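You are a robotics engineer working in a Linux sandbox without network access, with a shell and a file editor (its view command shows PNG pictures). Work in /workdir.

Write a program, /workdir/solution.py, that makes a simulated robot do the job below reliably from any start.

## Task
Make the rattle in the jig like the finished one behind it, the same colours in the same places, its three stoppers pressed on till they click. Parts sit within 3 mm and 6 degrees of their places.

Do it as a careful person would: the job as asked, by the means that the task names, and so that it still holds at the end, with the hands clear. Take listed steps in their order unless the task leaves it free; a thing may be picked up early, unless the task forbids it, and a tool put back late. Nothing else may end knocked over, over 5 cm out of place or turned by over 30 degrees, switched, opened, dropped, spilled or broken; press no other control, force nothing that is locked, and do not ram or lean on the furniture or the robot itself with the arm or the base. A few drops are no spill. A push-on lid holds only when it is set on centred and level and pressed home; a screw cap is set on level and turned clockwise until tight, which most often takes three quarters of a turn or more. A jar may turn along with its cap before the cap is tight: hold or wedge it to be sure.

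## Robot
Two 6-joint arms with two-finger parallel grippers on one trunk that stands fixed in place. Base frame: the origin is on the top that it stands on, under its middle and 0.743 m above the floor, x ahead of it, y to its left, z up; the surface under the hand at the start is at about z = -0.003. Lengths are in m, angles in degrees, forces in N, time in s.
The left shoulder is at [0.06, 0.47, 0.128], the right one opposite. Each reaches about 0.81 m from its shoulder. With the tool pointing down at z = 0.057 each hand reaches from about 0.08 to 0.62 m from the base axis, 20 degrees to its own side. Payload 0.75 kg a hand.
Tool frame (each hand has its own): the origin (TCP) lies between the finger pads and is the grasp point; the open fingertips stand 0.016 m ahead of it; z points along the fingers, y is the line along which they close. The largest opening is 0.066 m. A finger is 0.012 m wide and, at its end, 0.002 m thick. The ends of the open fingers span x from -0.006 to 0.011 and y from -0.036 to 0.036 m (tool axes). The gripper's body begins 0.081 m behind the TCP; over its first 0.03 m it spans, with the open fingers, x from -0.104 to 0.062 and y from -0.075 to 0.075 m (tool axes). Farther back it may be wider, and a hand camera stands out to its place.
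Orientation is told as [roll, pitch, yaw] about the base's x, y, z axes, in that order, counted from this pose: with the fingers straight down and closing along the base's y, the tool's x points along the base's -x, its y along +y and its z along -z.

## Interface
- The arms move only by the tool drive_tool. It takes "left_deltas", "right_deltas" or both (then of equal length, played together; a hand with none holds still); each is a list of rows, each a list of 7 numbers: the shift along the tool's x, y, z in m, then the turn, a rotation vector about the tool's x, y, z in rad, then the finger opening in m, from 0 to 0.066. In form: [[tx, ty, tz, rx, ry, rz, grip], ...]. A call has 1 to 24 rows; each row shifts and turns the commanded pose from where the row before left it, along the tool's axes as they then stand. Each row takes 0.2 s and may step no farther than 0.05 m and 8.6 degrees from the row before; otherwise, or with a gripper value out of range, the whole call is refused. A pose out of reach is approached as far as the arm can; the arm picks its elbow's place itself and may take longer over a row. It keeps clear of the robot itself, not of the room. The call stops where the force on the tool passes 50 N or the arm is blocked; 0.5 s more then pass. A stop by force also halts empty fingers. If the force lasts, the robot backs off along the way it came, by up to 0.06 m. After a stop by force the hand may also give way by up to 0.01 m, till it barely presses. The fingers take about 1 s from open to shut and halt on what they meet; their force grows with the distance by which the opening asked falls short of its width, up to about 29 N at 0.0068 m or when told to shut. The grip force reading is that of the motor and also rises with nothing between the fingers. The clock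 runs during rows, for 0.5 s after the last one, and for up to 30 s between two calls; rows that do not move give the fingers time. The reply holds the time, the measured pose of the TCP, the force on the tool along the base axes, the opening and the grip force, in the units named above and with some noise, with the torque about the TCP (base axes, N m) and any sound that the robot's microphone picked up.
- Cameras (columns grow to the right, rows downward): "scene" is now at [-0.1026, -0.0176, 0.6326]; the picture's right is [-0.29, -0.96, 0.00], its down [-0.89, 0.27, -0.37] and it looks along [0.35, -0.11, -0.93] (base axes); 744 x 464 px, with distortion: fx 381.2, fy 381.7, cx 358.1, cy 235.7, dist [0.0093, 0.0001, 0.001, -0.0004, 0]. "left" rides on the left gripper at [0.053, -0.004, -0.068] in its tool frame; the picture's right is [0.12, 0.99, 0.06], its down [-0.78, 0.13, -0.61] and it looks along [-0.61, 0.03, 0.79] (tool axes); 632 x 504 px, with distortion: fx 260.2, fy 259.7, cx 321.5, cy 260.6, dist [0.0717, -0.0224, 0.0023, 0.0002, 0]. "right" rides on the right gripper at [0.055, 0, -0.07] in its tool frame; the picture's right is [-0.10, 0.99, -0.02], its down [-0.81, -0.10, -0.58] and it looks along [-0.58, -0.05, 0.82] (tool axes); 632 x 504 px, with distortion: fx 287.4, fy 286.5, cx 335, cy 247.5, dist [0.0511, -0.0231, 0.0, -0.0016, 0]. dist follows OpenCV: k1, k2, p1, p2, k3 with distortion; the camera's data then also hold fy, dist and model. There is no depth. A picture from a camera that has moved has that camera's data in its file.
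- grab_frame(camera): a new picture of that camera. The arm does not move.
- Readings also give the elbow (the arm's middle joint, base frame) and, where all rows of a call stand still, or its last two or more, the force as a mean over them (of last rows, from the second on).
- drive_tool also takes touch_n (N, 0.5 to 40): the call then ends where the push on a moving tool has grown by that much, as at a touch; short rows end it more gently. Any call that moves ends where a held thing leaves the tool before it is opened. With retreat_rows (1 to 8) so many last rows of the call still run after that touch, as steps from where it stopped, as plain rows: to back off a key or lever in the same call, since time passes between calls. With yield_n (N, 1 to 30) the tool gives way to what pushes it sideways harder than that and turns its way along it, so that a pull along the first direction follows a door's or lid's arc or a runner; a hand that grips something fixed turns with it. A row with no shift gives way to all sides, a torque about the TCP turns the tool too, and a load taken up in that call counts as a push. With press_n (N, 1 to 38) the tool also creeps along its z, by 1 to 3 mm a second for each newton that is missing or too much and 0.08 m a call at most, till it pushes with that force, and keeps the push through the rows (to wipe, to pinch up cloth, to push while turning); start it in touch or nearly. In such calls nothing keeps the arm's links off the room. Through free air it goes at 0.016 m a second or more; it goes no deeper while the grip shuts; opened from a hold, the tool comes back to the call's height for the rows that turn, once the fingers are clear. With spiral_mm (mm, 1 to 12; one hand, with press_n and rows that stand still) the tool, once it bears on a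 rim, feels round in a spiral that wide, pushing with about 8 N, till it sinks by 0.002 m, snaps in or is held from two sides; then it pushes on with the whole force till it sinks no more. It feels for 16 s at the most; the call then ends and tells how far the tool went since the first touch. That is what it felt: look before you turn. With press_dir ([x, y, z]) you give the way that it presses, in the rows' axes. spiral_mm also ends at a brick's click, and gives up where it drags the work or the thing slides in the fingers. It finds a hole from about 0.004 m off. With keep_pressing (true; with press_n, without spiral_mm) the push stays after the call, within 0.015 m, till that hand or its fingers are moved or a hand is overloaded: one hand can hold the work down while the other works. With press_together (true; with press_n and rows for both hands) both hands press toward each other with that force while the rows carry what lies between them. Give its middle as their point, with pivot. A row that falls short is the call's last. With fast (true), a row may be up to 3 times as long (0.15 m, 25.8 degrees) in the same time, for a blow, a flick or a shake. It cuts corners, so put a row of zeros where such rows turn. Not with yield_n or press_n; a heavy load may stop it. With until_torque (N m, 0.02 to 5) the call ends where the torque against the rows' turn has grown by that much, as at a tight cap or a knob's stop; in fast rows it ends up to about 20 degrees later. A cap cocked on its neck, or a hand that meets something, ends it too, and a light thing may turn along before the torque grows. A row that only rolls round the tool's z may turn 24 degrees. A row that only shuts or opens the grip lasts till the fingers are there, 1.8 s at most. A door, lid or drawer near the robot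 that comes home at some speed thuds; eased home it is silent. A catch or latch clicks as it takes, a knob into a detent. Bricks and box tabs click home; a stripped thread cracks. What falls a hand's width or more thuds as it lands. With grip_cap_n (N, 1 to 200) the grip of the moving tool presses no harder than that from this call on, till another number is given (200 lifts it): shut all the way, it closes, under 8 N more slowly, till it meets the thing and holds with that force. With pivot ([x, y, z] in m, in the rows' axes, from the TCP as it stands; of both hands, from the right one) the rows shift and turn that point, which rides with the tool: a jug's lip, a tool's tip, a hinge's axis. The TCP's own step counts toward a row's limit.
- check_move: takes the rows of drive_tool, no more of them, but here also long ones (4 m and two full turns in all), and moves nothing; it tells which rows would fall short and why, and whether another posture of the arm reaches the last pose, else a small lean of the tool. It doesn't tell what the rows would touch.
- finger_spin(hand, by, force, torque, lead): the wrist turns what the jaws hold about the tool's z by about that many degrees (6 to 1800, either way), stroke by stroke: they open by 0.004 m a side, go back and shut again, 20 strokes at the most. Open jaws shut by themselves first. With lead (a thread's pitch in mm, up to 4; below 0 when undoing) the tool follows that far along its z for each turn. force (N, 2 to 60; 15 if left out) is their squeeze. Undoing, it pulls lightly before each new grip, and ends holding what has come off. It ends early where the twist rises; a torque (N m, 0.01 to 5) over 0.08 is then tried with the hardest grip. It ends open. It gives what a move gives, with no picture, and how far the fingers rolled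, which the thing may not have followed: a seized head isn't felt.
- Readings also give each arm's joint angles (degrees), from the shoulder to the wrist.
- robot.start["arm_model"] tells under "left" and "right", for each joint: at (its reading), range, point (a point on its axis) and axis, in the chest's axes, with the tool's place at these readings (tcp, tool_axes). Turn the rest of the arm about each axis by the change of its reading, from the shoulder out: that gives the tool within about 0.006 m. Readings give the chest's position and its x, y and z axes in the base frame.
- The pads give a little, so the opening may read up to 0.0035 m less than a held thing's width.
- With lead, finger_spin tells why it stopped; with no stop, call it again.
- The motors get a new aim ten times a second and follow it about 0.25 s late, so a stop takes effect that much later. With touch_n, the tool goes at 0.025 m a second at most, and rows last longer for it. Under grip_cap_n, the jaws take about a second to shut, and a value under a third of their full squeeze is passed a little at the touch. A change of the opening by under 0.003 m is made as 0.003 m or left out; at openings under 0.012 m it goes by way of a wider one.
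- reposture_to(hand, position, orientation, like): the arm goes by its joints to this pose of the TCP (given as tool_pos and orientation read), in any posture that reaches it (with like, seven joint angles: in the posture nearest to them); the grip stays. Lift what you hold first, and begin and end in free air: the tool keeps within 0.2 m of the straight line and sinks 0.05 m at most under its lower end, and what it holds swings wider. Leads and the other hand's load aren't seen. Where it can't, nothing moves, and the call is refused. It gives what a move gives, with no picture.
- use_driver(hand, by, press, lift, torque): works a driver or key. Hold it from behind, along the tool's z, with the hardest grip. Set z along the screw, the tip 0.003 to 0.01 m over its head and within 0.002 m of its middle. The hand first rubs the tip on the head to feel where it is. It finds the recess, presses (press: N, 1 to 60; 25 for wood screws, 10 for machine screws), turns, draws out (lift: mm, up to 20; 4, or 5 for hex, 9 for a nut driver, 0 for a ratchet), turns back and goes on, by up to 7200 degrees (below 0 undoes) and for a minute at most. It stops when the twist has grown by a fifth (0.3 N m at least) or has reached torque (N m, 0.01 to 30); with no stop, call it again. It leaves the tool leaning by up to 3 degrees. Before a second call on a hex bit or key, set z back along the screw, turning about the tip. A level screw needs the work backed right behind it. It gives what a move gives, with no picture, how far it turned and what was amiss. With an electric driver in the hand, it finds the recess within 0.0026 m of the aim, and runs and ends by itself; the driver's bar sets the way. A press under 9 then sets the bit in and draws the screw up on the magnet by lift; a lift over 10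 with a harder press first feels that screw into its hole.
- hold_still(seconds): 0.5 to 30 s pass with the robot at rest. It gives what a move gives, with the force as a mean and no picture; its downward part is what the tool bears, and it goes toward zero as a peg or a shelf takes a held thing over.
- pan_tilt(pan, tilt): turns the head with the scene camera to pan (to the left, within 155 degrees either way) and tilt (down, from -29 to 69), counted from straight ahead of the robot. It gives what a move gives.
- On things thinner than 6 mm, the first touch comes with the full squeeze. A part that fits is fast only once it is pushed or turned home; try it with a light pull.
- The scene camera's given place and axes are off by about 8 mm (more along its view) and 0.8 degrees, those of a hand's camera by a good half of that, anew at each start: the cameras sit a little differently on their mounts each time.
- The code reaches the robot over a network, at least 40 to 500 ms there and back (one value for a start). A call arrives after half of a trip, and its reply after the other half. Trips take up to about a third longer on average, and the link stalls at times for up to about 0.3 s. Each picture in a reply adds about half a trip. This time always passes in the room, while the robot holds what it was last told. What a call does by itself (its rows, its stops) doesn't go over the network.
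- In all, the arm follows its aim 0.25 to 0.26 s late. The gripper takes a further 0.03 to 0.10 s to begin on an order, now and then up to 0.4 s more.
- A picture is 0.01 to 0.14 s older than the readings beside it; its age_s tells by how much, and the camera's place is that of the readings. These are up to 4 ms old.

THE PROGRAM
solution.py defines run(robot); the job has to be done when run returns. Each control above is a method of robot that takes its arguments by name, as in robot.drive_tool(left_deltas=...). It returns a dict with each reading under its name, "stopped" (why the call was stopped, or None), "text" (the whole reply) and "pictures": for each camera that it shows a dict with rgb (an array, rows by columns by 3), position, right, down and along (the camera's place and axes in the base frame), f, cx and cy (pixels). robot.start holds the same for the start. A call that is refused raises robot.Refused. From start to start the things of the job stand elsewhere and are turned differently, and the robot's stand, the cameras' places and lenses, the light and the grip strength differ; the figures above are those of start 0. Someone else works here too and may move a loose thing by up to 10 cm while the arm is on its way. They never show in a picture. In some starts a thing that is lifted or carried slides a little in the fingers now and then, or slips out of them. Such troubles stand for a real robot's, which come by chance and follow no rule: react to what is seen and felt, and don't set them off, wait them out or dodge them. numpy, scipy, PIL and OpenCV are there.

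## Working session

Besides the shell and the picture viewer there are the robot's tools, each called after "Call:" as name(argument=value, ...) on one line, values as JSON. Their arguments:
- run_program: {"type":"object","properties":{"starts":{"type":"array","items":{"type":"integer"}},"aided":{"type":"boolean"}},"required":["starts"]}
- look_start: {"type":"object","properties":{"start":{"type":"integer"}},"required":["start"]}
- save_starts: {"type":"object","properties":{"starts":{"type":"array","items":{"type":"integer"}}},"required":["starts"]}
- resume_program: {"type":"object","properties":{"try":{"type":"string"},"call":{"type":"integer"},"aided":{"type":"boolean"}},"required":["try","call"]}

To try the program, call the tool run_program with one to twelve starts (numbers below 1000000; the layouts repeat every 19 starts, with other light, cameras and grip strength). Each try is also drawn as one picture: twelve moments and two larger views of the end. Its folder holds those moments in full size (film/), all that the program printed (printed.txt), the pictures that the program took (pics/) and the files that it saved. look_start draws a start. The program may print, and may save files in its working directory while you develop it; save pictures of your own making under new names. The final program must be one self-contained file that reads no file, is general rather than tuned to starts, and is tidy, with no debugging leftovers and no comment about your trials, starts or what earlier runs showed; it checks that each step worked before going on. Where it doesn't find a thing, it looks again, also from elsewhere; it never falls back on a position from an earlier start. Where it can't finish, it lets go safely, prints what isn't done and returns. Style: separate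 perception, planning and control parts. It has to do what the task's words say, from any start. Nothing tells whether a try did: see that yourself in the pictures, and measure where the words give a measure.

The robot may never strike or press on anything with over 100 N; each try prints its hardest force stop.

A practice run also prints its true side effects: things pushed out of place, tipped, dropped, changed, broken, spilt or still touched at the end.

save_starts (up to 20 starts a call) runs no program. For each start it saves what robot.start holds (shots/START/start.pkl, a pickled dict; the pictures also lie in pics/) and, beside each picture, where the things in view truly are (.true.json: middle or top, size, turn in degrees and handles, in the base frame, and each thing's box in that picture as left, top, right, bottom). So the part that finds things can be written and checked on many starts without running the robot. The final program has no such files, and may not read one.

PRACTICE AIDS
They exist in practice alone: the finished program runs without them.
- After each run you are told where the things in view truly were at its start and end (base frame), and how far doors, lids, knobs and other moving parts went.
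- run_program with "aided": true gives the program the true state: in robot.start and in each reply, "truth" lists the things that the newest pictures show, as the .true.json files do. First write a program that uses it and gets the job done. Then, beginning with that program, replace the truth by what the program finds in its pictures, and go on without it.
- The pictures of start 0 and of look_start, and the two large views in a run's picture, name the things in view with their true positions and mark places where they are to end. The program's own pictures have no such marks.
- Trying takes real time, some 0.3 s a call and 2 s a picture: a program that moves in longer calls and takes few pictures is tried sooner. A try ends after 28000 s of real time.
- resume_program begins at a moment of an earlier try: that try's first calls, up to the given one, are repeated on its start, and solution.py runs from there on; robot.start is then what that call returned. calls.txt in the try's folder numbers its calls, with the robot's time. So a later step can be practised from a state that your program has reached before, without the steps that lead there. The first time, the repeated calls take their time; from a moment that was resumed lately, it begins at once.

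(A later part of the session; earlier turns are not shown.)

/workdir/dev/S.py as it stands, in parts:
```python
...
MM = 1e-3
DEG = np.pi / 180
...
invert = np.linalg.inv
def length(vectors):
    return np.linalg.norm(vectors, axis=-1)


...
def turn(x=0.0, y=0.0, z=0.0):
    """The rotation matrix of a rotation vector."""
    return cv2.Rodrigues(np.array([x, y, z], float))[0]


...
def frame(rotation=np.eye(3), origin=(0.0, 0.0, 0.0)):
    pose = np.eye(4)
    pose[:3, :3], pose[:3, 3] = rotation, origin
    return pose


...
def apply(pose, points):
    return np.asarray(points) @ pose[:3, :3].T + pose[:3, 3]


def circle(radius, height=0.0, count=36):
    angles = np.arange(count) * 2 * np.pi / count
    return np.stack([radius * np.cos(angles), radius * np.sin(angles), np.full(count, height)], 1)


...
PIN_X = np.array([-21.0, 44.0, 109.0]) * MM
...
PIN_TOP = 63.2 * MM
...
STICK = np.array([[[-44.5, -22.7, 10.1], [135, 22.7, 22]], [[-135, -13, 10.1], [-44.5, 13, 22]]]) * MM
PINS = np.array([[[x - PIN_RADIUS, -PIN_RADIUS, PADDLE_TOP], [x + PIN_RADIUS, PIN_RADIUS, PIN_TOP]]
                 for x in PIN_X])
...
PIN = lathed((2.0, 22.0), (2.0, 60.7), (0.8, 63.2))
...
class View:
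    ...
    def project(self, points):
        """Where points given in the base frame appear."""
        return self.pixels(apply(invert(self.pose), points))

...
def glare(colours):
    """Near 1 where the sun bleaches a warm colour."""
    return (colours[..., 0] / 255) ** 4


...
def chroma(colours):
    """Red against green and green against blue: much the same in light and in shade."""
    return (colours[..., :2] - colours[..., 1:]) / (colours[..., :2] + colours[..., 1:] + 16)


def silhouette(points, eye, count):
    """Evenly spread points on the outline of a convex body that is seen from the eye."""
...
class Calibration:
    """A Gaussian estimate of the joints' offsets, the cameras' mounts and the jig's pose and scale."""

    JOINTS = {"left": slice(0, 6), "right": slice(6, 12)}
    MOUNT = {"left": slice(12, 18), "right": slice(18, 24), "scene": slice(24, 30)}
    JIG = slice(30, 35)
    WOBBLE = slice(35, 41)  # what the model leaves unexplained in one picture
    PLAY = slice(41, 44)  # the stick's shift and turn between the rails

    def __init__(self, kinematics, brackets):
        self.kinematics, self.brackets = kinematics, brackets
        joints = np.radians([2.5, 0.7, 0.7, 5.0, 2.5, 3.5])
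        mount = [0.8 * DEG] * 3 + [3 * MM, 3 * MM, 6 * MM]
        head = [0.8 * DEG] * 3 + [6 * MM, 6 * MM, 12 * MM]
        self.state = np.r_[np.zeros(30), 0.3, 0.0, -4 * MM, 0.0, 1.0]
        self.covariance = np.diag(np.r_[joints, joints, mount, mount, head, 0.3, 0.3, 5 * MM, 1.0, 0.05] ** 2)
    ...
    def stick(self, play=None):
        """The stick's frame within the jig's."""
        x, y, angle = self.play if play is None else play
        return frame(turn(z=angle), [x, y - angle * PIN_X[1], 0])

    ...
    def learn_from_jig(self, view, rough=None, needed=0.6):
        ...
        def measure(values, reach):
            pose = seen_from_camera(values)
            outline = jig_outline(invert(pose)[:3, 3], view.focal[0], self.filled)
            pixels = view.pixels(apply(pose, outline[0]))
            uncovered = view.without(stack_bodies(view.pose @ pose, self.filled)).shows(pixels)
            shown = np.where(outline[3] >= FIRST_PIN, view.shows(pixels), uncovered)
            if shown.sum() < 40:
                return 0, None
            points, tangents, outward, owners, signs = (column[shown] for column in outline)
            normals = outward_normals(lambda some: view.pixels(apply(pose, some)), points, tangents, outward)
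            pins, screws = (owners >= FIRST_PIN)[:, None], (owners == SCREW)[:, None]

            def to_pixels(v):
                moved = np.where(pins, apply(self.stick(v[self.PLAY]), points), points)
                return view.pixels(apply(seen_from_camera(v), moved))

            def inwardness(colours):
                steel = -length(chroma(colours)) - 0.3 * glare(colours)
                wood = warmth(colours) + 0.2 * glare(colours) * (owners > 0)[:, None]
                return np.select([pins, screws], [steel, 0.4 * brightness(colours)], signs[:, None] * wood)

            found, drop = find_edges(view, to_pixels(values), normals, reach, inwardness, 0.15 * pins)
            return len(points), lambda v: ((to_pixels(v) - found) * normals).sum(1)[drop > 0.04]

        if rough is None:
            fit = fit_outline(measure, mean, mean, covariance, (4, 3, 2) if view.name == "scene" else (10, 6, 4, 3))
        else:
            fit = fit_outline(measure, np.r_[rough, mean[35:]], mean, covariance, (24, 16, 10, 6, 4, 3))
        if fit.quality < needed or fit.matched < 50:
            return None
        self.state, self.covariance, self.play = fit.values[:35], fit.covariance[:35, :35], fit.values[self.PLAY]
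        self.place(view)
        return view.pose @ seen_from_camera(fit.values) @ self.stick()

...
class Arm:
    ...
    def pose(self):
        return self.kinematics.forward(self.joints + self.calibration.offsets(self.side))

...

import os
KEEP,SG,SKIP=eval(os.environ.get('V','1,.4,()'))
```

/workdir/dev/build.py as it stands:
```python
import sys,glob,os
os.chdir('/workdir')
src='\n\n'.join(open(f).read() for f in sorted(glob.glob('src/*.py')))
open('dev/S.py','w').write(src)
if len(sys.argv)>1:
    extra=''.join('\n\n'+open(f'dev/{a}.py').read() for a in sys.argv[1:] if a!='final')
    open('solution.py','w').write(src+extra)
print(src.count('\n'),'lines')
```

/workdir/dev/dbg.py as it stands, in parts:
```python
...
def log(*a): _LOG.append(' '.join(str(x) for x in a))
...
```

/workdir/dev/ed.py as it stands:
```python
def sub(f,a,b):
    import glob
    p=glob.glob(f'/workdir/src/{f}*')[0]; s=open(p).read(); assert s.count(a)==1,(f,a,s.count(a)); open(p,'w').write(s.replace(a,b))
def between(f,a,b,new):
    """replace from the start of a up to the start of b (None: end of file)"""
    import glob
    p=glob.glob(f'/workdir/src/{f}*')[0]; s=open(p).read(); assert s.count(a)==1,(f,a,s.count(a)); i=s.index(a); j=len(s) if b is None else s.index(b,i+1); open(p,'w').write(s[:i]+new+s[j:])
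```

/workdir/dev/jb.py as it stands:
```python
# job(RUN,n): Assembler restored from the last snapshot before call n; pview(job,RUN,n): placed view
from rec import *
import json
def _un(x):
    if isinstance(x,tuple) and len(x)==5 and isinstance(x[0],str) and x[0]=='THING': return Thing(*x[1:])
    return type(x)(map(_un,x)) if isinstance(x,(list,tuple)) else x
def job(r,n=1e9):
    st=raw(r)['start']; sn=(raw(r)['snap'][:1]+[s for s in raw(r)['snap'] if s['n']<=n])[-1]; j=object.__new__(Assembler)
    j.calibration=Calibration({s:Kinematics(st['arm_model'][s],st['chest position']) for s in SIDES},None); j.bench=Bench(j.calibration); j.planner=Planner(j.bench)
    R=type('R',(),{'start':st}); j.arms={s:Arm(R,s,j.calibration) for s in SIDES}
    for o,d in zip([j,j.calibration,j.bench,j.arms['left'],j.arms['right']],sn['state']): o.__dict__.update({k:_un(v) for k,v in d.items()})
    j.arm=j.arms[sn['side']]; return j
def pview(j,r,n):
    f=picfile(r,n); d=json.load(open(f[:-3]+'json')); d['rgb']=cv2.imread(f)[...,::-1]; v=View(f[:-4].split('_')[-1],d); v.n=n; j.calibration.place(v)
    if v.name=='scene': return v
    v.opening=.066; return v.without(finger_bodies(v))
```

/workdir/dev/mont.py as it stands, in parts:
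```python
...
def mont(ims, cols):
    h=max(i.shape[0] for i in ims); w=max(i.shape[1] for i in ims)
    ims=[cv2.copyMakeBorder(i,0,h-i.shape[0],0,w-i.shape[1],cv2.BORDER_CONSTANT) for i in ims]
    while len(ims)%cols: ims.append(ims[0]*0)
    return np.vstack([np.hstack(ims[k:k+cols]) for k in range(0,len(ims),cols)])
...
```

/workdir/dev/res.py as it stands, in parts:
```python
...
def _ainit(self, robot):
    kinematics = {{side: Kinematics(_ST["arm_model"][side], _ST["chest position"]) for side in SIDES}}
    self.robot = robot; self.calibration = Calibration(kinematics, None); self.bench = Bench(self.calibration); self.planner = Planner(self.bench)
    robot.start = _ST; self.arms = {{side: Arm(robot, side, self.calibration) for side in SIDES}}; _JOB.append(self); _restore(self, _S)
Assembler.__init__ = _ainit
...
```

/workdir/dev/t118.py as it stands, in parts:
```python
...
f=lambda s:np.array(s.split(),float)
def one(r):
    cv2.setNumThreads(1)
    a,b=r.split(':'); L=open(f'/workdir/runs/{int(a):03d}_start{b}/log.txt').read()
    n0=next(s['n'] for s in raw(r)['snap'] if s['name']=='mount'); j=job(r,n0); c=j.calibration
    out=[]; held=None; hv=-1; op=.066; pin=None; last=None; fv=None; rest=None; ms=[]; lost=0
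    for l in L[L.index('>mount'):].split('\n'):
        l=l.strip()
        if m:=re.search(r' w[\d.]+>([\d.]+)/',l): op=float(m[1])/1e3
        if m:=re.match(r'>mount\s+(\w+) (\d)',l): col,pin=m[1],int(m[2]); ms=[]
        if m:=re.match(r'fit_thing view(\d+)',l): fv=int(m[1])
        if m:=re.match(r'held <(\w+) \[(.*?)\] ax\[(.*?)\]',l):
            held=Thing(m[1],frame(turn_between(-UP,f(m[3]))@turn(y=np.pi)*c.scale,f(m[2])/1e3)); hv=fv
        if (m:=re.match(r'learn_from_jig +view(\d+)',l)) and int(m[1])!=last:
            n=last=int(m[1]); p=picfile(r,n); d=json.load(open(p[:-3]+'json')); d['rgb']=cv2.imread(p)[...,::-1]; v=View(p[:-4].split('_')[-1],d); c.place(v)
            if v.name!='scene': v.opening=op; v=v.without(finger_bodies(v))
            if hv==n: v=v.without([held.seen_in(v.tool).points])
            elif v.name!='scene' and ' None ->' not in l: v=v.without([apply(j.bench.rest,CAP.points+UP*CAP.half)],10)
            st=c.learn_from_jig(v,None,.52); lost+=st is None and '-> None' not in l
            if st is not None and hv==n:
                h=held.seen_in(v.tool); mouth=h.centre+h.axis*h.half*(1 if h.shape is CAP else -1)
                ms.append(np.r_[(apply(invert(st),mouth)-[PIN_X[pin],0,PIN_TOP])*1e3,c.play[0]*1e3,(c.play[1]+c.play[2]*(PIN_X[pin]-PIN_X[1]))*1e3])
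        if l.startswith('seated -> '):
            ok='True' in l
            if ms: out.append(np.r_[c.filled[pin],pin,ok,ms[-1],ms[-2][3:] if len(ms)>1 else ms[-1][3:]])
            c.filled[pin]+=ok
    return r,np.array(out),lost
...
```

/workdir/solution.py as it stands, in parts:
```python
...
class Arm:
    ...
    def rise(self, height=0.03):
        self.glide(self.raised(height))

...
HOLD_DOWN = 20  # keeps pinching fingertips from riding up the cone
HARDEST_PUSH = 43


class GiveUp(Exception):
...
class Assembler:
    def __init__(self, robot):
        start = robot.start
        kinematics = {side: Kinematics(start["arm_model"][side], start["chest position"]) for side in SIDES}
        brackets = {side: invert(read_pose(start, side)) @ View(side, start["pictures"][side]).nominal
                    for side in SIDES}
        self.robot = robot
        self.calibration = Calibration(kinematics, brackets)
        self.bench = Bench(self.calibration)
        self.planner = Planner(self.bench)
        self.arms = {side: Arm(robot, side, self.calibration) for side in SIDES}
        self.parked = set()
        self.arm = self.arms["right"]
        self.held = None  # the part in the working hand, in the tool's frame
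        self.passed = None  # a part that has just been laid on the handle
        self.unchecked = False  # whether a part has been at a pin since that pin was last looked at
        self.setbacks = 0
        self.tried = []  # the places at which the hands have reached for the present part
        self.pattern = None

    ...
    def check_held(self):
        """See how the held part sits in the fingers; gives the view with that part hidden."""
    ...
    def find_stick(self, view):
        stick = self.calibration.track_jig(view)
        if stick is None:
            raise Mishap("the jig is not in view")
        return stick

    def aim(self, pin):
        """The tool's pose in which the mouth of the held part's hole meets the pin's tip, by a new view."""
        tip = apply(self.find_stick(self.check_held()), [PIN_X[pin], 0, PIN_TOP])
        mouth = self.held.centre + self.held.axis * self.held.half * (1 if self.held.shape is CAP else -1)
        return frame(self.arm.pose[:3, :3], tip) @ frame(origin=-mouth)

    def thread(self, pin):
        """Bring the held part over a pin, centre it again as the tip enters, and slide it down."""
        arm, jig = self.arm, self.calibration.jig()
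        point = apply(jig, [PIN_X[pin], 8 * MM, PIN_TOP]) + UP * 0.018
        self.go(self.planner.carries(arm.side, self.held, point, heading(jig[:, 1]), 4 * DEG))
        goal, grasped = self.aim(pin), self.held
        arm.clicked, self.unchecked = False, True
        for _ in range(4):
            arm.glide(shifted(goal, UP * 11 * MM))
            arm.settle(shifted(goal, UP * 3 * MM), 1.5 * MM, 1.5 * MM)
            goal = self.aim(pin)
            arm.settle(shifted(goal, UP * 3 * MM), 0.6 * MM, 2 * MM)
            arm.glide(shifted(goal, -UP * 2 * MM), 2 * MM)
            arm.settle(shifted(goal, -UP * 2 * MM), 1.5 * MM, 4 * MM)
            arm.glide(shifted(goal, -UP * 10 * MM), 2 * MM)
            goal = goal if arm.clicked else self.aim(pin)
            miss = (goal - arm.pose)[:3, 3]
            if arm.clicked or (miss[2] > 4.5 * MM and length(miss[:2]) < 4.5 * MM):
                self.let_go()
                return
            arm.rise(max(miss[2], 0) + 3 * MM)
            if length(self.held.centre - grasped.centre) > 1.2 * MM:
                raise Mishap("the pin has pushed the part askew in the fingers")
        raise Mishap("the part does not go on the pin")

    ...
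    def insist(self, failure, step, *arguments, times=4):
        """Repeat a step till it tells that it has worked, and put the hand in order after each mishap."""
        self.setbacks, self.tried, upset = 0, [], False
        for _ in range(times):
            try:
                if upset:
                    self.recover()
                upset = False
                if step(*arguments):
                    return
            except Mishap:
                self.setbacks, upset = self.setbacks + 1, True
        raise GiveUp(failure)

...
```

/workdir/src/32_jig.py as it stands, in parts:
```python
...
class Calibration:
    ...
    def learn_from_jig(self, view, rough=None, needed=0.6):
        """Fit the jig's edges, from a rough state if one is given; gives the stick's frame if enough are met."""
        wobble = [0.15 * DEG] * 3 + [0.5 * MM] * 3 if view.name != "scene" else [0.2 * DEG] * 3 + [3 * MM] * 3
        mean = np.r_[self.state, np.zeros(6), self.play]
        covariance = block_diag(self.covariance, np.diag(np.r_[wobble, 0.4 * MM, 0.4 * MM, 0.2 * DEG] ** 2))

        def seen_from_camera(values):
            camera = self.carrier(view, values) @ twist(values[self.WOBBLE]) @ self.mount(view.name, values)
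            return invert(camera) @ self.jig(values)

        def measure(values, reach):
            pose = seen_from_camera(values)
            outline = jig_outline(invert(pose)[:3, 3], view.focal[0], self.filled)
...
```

```bash
cd /workdir/dev; sed -n '/^def chroma/,/^def profiles/p;/^def silhouette/,/^def /p' S.py | head -70; python3 - <<'E'
s=open('t118.py').read()
s=s.replace("                ms.append(","""                if not ms and c.filled[pin]==LAY and pin==PINN:
                    cc=v.project(apply(st,[PIN_X[pin],0,PIN_TOP-6*MM])); Z=5; H=24
                    im=cv2.resize(cv2.getRectSubPix(cv2.imread(p),(2*H,2*H),tuple(map(float,cc))),None,fx=Z,fy=Z,interpolation=cv2.INTER_CUBIC)
                    lp=silhouette(PIN+[PIN_X[pin],0,0],apply(invert(st),v.pose[:3,3]),50)
                    for q in v.project(apply(st,lp[lp[:,2]>48*MM])): cv2.circle(im,tuple(np.round((q-cc+H)*Z-.5).astype(int).tolist()),1,(255,0,255),-1)
                    cv2.putText(im,f'{r} {(c.play[1]+c.play[2]*(PIN_X[pin]-PIN_X[1]))*1e3:.1f}',(3,14),0,.5,(255,0,0),2); cv2.imwrite(f'/tmp/t118_{r}.png',im)
                ms.append(""")
s=s.replace("def one(r):","import os\nLAY,PINN=eval(os.environ.get('P','3,2'))\ndef one(r):")
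s+="    cv2.imwrite('v.png',mont([cv2.imread(f'/tmp/t118_{r}.png') for r in rs if os.path.exists(f'/tmp/t118_{r}.png')],8))\n"
open('t118.py','w').write(s)
E
export OMP_NUM_THREADS=1 OPENBLAS_NUM_THREADS=1; python3 t118.py 59,61,62
```

```text
def chroma(colours):
    """Red against green and green against blue: much the same in light and in shade."""
    return (colours[..., :2] - colours[..., 1:]) / (colours[..., :2] + colours[..., 1:] + 16)


def silhouette(points, eye, count):
def silhouette(points, eye, count):
    """Evenly spread points on the outline of a convex body that is seen from the eye."""
    """Evenly spread points on the outline of a convex body that is seen from the eye."""
    rays = (points - eye) @ turn_between(-UP, unit(points.mean(0) - eye))
    rays = (points - eye) @ turn_between(-UP, unit(points.mean(0) - eye))
    flat = rays[:, :2] / rays[:, 2:]
    flat = rays[:, :2] / rays[:, 2:]
    order = cv2.convexHull(flat.astype(np.float32), returnPoints=False)[:, 0]
    order = cv2.convexHull(flat.astype(np.float32), returnPoints=False)[:, 0]
    order = np.r_[order, order[0]]
    order = np.r_[order, order[0]]
    way = np.r_[0, np.cumsum(length(np.diff(flat[order], axis=0)))]
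    way = np.r_[0, np.cumsum(length(np.diff(flat[order], axis=0)))]
    return np.stack([np.interp(np.arange(count) / count * way[-1], way, values) for values in points[order].T], 1)
    return np.stack([np.interp(np.arange(count) / count * way[-1], way, values) for values in points[order].T], 1)




def outward_normals(to_pixels, points, tangents, outward):
def outward_normals(to_pixels, points, tangents, outward):
    """The unit normals of an outline in the picture."""
    here = to_pixels(points)
    normals = unit((to_pixels(points + 1e-4 * tangents) - here)[:, ::-1] * [-1, 1])
    return normals * np.sign(((to_pixels(points + 1e-4 * outward) - here) * normals).sum(1))[:, None]


def profiles(view, pixels, normals, reach):
lost 0
1 72 miss [  0.1   -0.32 -10.18] [0.57 0.5  1.51] [1.34 1.53] play [0.15 0.89] [0.52 0.52] [-1.19 -0.5 ] [1.06 2.66] before [0.2  0.57]
3 62 miss [-0.31 -0.12 -7.07] [0.38 0.4  0.5 ] [1.35 1.46] play [0.07 0.89] [0.61 0.55] [-1.29 -0.87] [1.06 2.01] before [0.1  0.79]
```

View /workdir/dev/v.png

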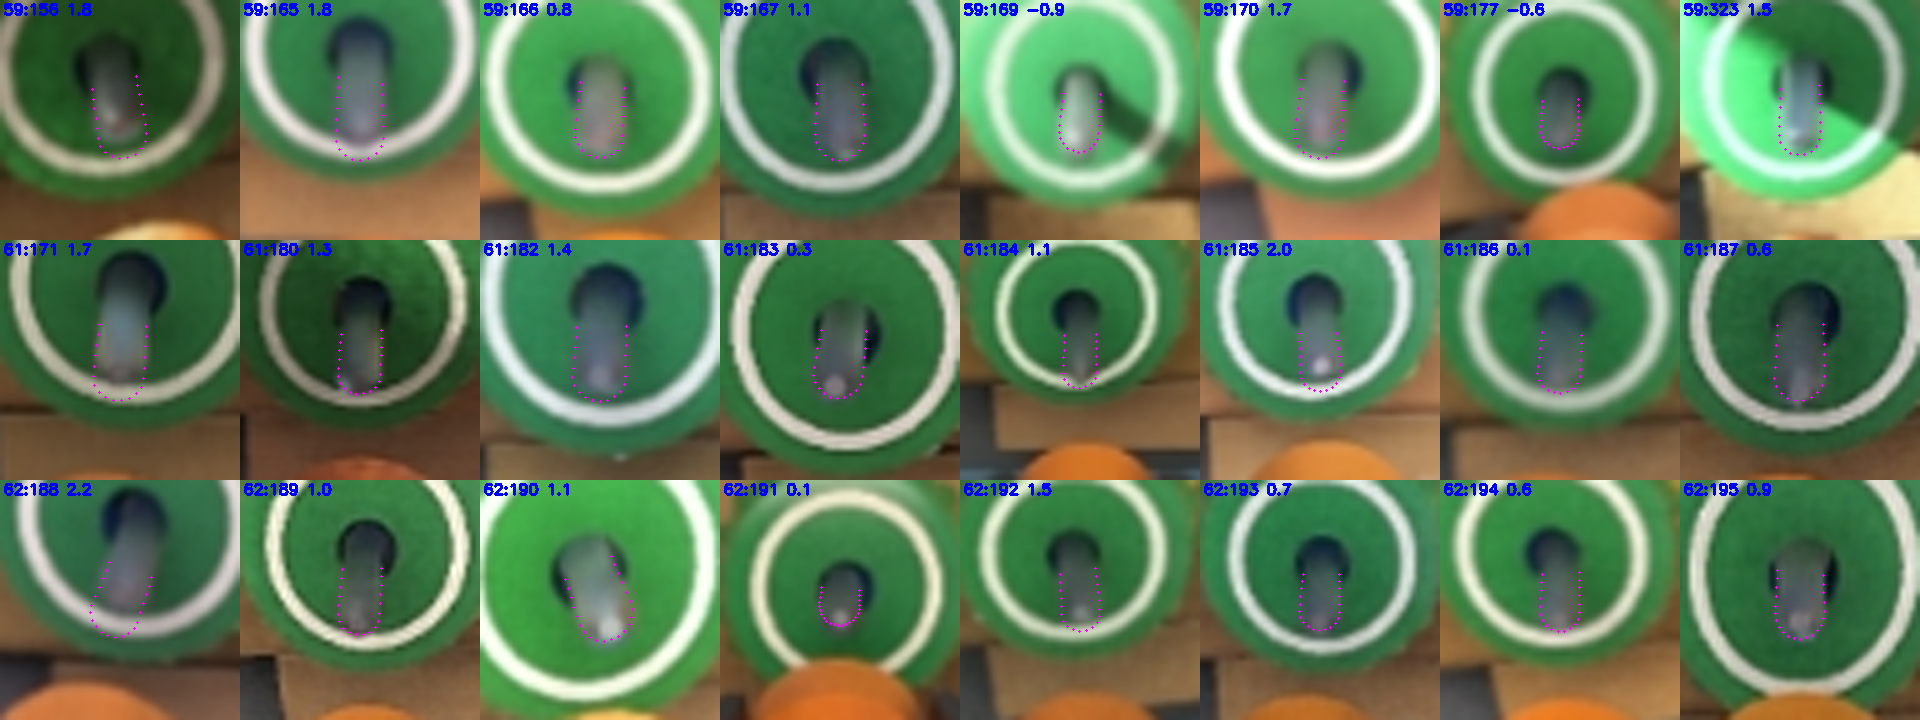

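```bash
cd /workdir/dev; grep -n "^from\|^import" S.py; sed -n '/^def brightness/,/^def chroma/p' S.py; python3 build.py; python3 - <<'E'
s=open('S.py').read()
old="                steel = -length(chroma(colours)) - 0.3 * glare(colours)\n"
new="""                white = np.log(colours.min(-1) + 12)
                own = scipy.ndimage.median(white[:, reach], owners + 2, owners + 2)[:, None]
                steel = -length(chroma(colours)) - 0.3 * glare(colours) - WW * np.clip(white - own - W0, 0, W1)
"""
assert old in s; s=s.replace(old,new)
s=s.replace("        mean = np.r_[self.state, np.zeros(6), self.play]","        mean = np.r_[self.state, np.zeros(6), np.clip(self.play,-LIM,LIM)]")
s+="\nimport os,scipy.ndimage\nWW,W0,W1,LIM=eval(os.environ.get('V'));LIM=LIM*np.array([MM,MM,.4*DEG])\n"
open('S.py','w').write(s)
E
export OMP_NUM_THREADS=1 OPENBLAS_NUM_THREADS=1
for v in "0.5,.1,.6,9" "1,.2,.4,1" "1,.2,.4,9" ; do echo "$v"; V="$v" python3 t118.py 59,61,62; done
```

```text
10:import contextlib
11:import functools
12:import itertools
13:from dataclasses import dataclass, field, replace
15:import cv2
16:import numpy as np
17:from scipy.linalg import block_diag
18:from scipy.ndimage import shift as shift_image, uniform_filter1d
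19:from scipy.spatial.transform import Rotation
1975:import os
def brightness(colours):
    return np.log(colours.mean(-1) + 12)


def glare(colours):
    """Near 1 where the sun bleaches a warm colour."""
    return (colours[..., 0] / 255) ** 4


def tones(colours):
    """Colours on a scale on which a step shows alike in the shade and in the glare."""
    return np.log(colours + 30) + (colours / 255) ** 6


def chroma(colours):
1973 lines
0.5,.1,.6,9
lost 0
1 72 miss [  0.12  -0.28 -10.18] [0.56 0.55 1.52] [1.64 1.66] play [0.14 0.86] [0.56 0.46] [-1.31 -0.44] [1.05 2.1 ] before [0.2  0.57]
3 62 miss [-0.29 -0.09 -7.07] [0.41 0.38 0.49] [1.36 1.15] play [0.04 0.85] [0.62 0.5 ] [-1.26 -0.89] [1.05 1.98] before [0.07 0.75]
1,.2,.4,1
lost 0
1 72 miss [  0.12  -0.25 -10.17] [0.62 0.56 1.52] [1.65 1.75] play [0.14 0.82] [0.55 0.45] [-1.21 -0.47] [1.06 2.03] before [0.2  0.56]
3 62 miss [-0.26 -0.06 -7.07] [0.41 0.34 0.5 ] [1.36 1.14] play [0.02 0.82] [0.6  0.47] [-1.12 -0.99] [1.04 1.86] before [0.06 0.71]
1,.2,.4,9
lost 0
1 72 miss [  0.14  -0.25 -10.18] [0.6  0.57 1.52] [1.69 1.92] play [0.13 0.83] [0.56 0.47] [-1.26 -0.47] [1.06 2.05] before [0.19 0.56]
3 62 miss [-0.26 -0.08 -7.07] [0.42 0.41 0.5 ] [1.35 1.14] play [0.02 0.85] [0.63 0.54] [-1.27 -0.98] [1.06 2.  ] before [0.05 0.74]
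```

View /workdir/dev/v.png

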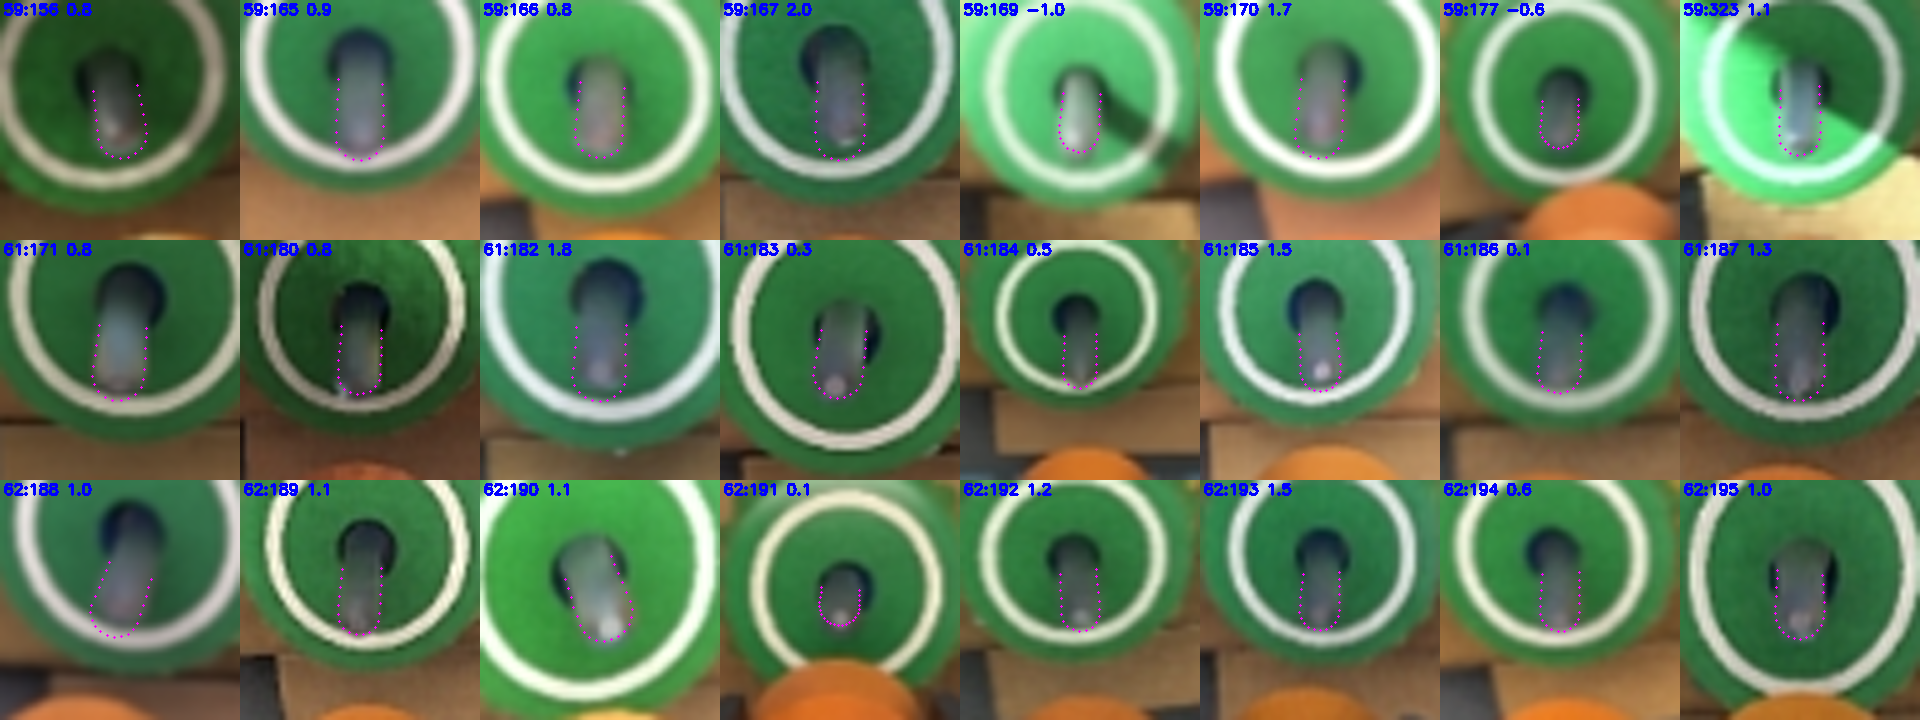

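```bash
cd /workdir/dev; python3 build.py; python3 - <<'E'
s=open('S.py').read()
old="                steel = -length(chroma(colours)) - 0.3 * glare(colours)\n"
new="""                white = np.log(colours.min(-1) + 12)
                own = scipy.ndimage.median(white[:, reach], owners + 2, owners + 2)[:, None]
                steel = -np.minimum(length(chroma(colours)) + 0.3 * glare(colours) + WW * np.maximum(np.maximum(white - own - W0, own - white - W1), 0), SAT)
"""
assert old in s; s=s.replace(old,new).replace("0.15 * pins","AS * pins")
s=s.replace("        mean = np.r_[self.state, np.zeros(6), self.play]","        mean = np.r_[self.state, np.zeros(6), np.clip(self.play,-LIM,LIM)]")
s+="\nimport os,scipy.ndimage\nWW,W0,W1,SAT,AS,LIM=eval(os.environ.get('V'));LIM=LIM*np.array([MM,MM,.4*DEG])\n"
open('S.py','w').write(s)
E
export OMP_NUM_THREADS=1 OPENBLAS_NUM_THREADS=1
for v in "1,.2,.4,.35,0,9" "1,.2,9,.35,.05,9" "1,.2,9,.25,0,9" "1,.2,9,.35,0,9" ; do echo "$v"; V="$v" python3 t118.py 59,61,62; done
```

```text
1973 lines
1,.2,.4,.35,0,9
lost 0
1 72 miss [  0.12  -0.27 -10.15] [0.62 0.51 1.51] [1.75 1.52] play [0.15 0.84] [0.55 0.49] [-1.25 -0.48] [1.05 2.4 ] before [0.2  0.56]
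3 62 miss [-0.3  -0.13 -7.07] [0.42 0.38 0.5 ] [1.37 1.11] play [0.06 0.89] [0.62 0.5 ] [-1.21 -0.83] [1.06 2.01] before [0.08 0.78]
1,.2,9,.35,.05,9
lost 0
1 72 miss [  0.13  -0.26 -10.16] [0.6  0.58 1.52] [1.85 2.14] play [0.14 0.83] [0.57 0.47] [-1.3  -0.45] [1.05 1.95] before [0.2  0.57]
3 62 miss [-0.25 -0.1  -7.06] [0.48 0.44 0.49] [1.38 1.46] play [0.02 0.86] [0.67 0.54] [-1.59 -0.88] [1.06 2.01] before [0.05 0.76]
1,.2,9,.25,0,9
lost 0
1 72 miss [  0.13  -0.21 -10.15] [0.63 0.62 1.51] [1.74 2.39] play [0.13 0.79] [0.59 0.48] [-1.63 -0.57] [1.04 2.07] before [0.17 0.54]
3 62 miss [-0.24 -0.07 -7.06] [0.49 0.42 0.49] [1.38 1.5 ] play [-0.    0.84] [0.68 0.52] [-1.65 -0.83] [1.06 2.05] before [0.03 0.72]
1,.2,9,.35,0,9
lost 0
1 72 miss [  0.1   -0.27 -10.15] [0.58 0.6  1.5 ] [1.79 2.41] play [0.16 0.85] [0.57 0.48] [-1.34 -0.47] [1.11 1.96] before [0.2  0.57]
3 62 miss [-0.26 -0.09 -7.06] [0.48 0.45 0.49] [1.36 1.46] play [0.01 0.85] [0.67 0.55] [-1.57 -0.89] [1.06 2.04] before [0.04 0.74]
```

View /workdir/dev/v.png

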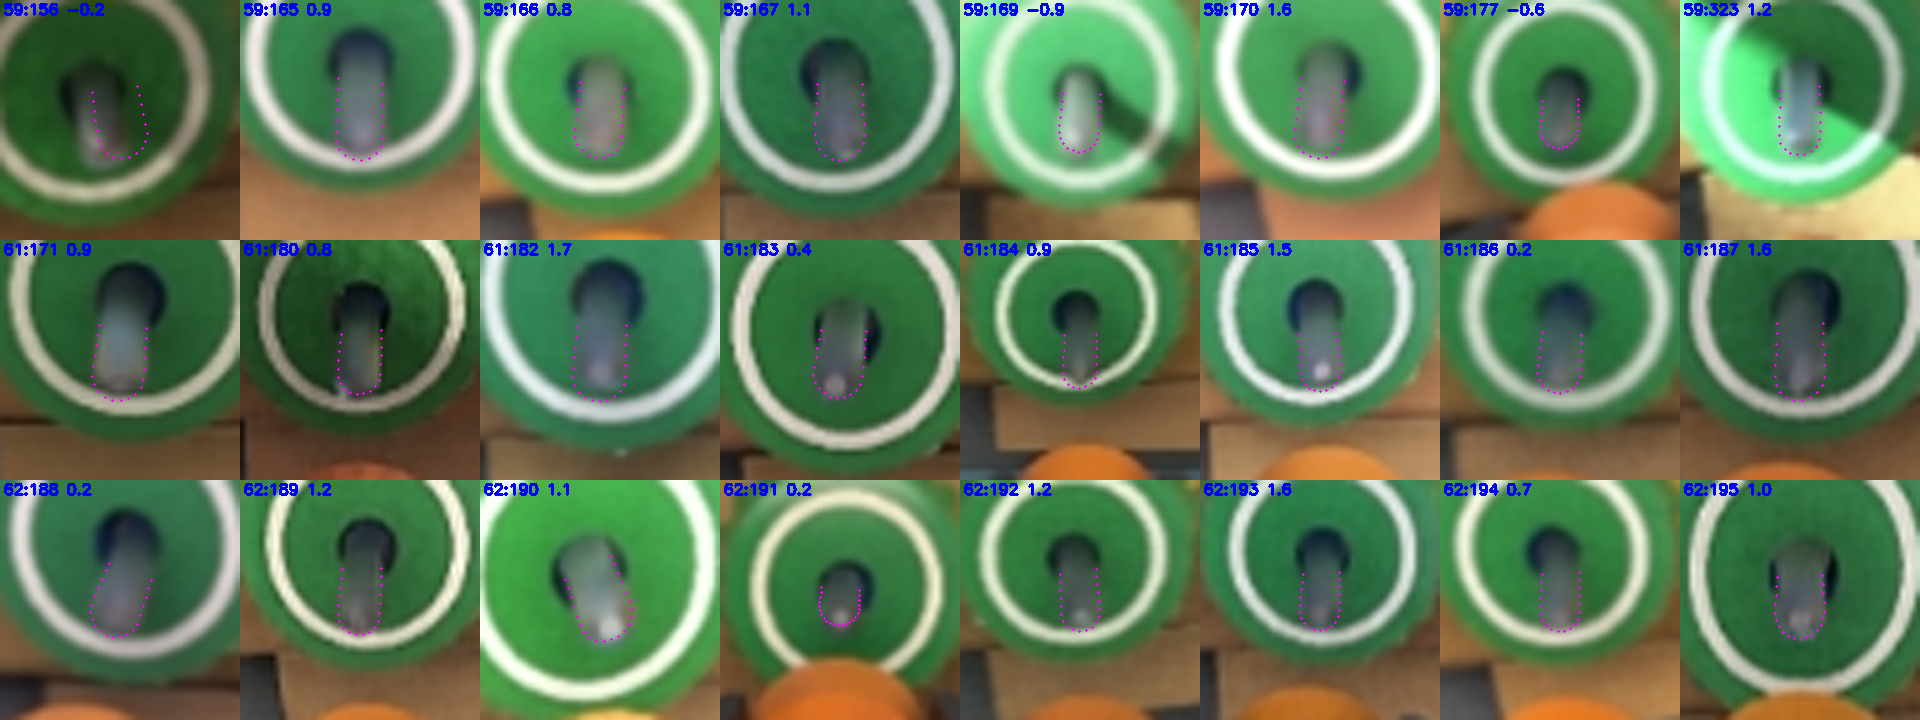

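```bash
cd /workdir/dev; python3 - <<'E'
from ed import *
sub('20',"""PINS = np.array(""","""STICK_PLAY = 1.1 * MM  # how far it can shift each way between the rails
PINS = np.array(""")
sub('32',"# the stick's shift and turn between the rails","# the stick's shift along the rails, and across them at its first and its last pin")
sub('32',"""        x, y, angle = self.play if play is None else play
        return frame(turn(z=angle), [x, y - angle * PIN_X[1], 0])""","""        x, first, last = self.play if play is None else play
        angle = (last - first) / np.ptp(PIN_X)
        return frame(turn(z=angle), [x, first - angle * PIN_X[0], 0])""")
sub('32',"0.4 * MM, 0.4 * MM, 0.2 * DEG] ** 2","0.4 * MM, 0.5 * MM, 0.5 * MM] ** 2")
sub('32',"""        self.state, self.covariance, self.play = fit.values[:35], fit.covariance[:35, :35], fit.values[self.PLAY]
""","""        self.state, self.covariance = fit.values[:35], fit.covariance[:35, :35]
        self.play = np.clip(fit.values[self.PLAY], -STICK_PLAY, STICK_PLAY)
""")
E
sed -i 's/(c.play\[1\]+c.play\[2\]\*(PIN_X\[pin\]-PIN_X\[1\]))/(c.play[1]+(c.play[2]-c.play[1])*pin\/2)/g; s/j=job(r,n0); c=j.calibration/j=job(r,n0); c=j.calibration; c.play[2]=c.play[1]/' t118.py
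python3 build.py; export OMP_NUM_THREADS=1 OPENBLAS_NUM_THREADS=1; python3 t118.py 59,61,62; sed -i 's/0.4 \* MM, 0.5 \* MM, 0.5 \* MM/0.4 * MM, 0.3 * MM, 0.3 * MM/' S.py;  python3 t118.py 59,61,62;  sed -i 's/^STICK_PLAY = 1.1/STICK_PLAY = 0.9/' S.py;  python3 t118.py 59,61,62
```

```text
1976 lines
lost 0
1 72 miss [  0.08  -0.2  -10.18] [0.6  0.59 1.51] [1.4  1.58] play [0.17 0.76] [0.51 0.36] [-1.1 -0.5] [1.05 1.1 ] before [0.2  0.55]
3 62 miss [-0.3  -0.01 -7.07] [0.38 0.36 0.5 ] [1.36 1.12] play [0.06 0.77] [0.59 0.43] [-1.1  -0.91] [1.06 1.1 ] before [0.09 0.72]
lost 0
1 72 miss [  0.12  -0.13 -10.17] [0.64 0.56 1.5 ] [1.57 1.55] play [0.15 0.68] [0.52 0.38] [-1.1  -0.53] [1.03 1.1 ] before [0.2  0.54]
3 62 miss [-0.27  0.02 -7.09] [0.37 0.33 0.5 ] [1.36 0.92] play [0.05 0.73] [0.6  0.37] [-1.1  -0.58] [1.1 1.1] before [0.1  0.69]
lost 0
1 72 miss [  0.09  -0.08 -10.17] [0.66 0.6  1.5 ] [1.61 1.72] play [0.17 0.61] [0.5  0.32] [-0.9  -0.53] [0.9 0.9] before [0.21 0.49]
3 62 miss [-0.25  0.07 -7.09] [0.39 0.34 0.51] [1.37 1.08] play [0.02 0.66] [0.56 0.32] [-0.9  -0.59] [0.9 0.9] before [0.09 0.63]
```

```bash
cd /workdir/dev; python3 - <<'E'
from ed import *
sub('32',"np.r_[wobble, 0.4 * MM, 0.5 * MM, 0.5 * MM] ** 2","np.r_[wobble, [0.4 * MM] * 3] ** 2")
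sub('60',"HARDEST_PUSH = 43\n","""HARDEST_PUSH = 43
PROBES = np.array([[0, 0], [0, 0], [0, -1.5], [0, 1.5], [-1.5, 0], [1.5, 0]]) * MM  # aims around a pin, miss by miss
""")
sub('60',"""        self.setbacks = 0
        self.tried = []""","""        self.setbacks = 0
        self.misses = 0  # how often the present part has missed its pin
        self.tried = []""")
sub('60',"""        tip = apply(self.find_stick(self.check_held()), [PIN_X[pin], 0, PIN_TOP])
""","""        along, across = PROBES[self.misses % len(PROBES)]
        tip = apply(self.find_stick(self.check_held()), [PIN_X[pin] + along, across, PIN_TOP])
""")
sub('60',"""            arm.rise(max(miss[2], 0) + 3 * MM)
""","""            self.misses += 1
            arm.rise(max(miss[2], 0) + 3 * MM)
""")
sub('60',"self.setbacks, self.tried, upset = 0, [], False","self.setbacks, self.misses, self.tried, upset = 0, 0, [], False")
E
python3 build.py; python3 res.py 62:188 738; sed -i 's/_restore(self, _S)$/_restore(self, _S); self.calibration.play = np.array([.9,1.1,1.1])*MM/' ../solution.py; grep -c "1.1,1.1" ../solution.py
```

```text
1980 lines
1980 lines
resume at call 741 ('orange', 2)
1
```

Call:
resume_program(try="062_start188", call=741)

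```text
start 188: the program ran to its end; ended at 1045 s after 45 calls; force stops 0; side effects: none; picture: runs/064_start188/film.png
truly, at the start (base frame, m): red bottle top middle [0.279, 0.281, 0.021], turned 133.0 degrees; white bead middle [0.47, -0.37, 0.016], turned 32.0 degrees; yellow bottle top middle [0.309, 0.224, 0.021], turned 111.0 degrees; green bottle top middle [0.244, 0.191, 0.021], turned -50.0 degrees; black bead middle [0.206, -0.144, 0.003], turned -58.0 degrees; red bottle top middle [0.339, 0.162, 0.021], turned 101.0 degrees; yellow bottle top middle [0.215, 0.252, 0.021], turned -94.0 degrees; blue bead middle [0.328, -0.26, 0.014], turned 80.0 degrees; green bottle top middle [0.276, 0.132, 0.021], turned -65.0 degrees; stopper middle [0.441, -0.321, 0.016], turned 161.0 degrees; stopper middle [0.404, -0.444, 0.016], turned -118.0 degrees; stopper middle [0.502, -0.431, 0.016], turned -55.0 degrees; finished rattle middle [0.519, -0.072, 0.103], turned -85.0 degrees; rattle stick middle [0.29, -0.091, 0.034], turned -85.0 degrees; bottle top board middle [0.277, 0.207, 0.008], turned -64.0 degrees; bead board middle [0.424, -0.385, 0.004], turned -66.0 degrees
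truly, at the end (base frame, m): red bottle top middle [0.294, -0.141, 0.041], turned -6.0 degrees; yellow bottle top middle [0.289, -0.072, 0.041], turned -31.0 degrees; green bottle top middle [0.3, -0.211, 0.041], turned 113.0 degrees; black bead middle [0.295, -0.14, 0.034], turned -97.0 degrees; red bottle top middle [0.29, -0.072, 0.022], turned -11.0 degrees; yellow bottle top middle [0.301, -0.21, 0.022], turned 148.0 degrees; green bottle top middle [0.295, -0.141, 0.022], turned -175.0 degrees; stopper middle [0.294, -0.14, 0.062], turned 178.0 degrees; stopper middle [0.3, -0.21, 0.062], turned 146.0 degrees; stopper middle [0.289, -0.071, 0.062], turned -54.0 degrees; bead board middle [0.424, -0.385, 0.004], turned -66.0 degrees; bottle top board middle [0.276, 0.209, 0.008], turned -64.0 degrees; rattle stick middle [0.29, -0.092, 0.034], turned -85.0 degrees
calls 786 cpu 4 filled [4, 4, 4]
```

```bash
cd /workdir/dev; d=$(ls -d ../runs/*start188 | tail -1); echo $d; grep -n "aim-pose\|!!\|^held\|seated\|press_home" $d/log.txt | cut -c1-120 | head -70
```

```text
../runs/064_start188
68:      aim-pose [ -7.4  -2.5 -19.2]
82:      aim-pose [ 0.8  0.6 -1.7]
100:      aim-pose [ 0.4 -1.2  7.7]
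106: >seated  orange 2 0.35
109: seated -> True  0.2s
111:>press_home  2
127:press_home -> True  0.2s
```

```bash
cd /workdir; python3 dev/build.py dbg; cp -r src /tmp/src_065
```

```text
1980 lines
```

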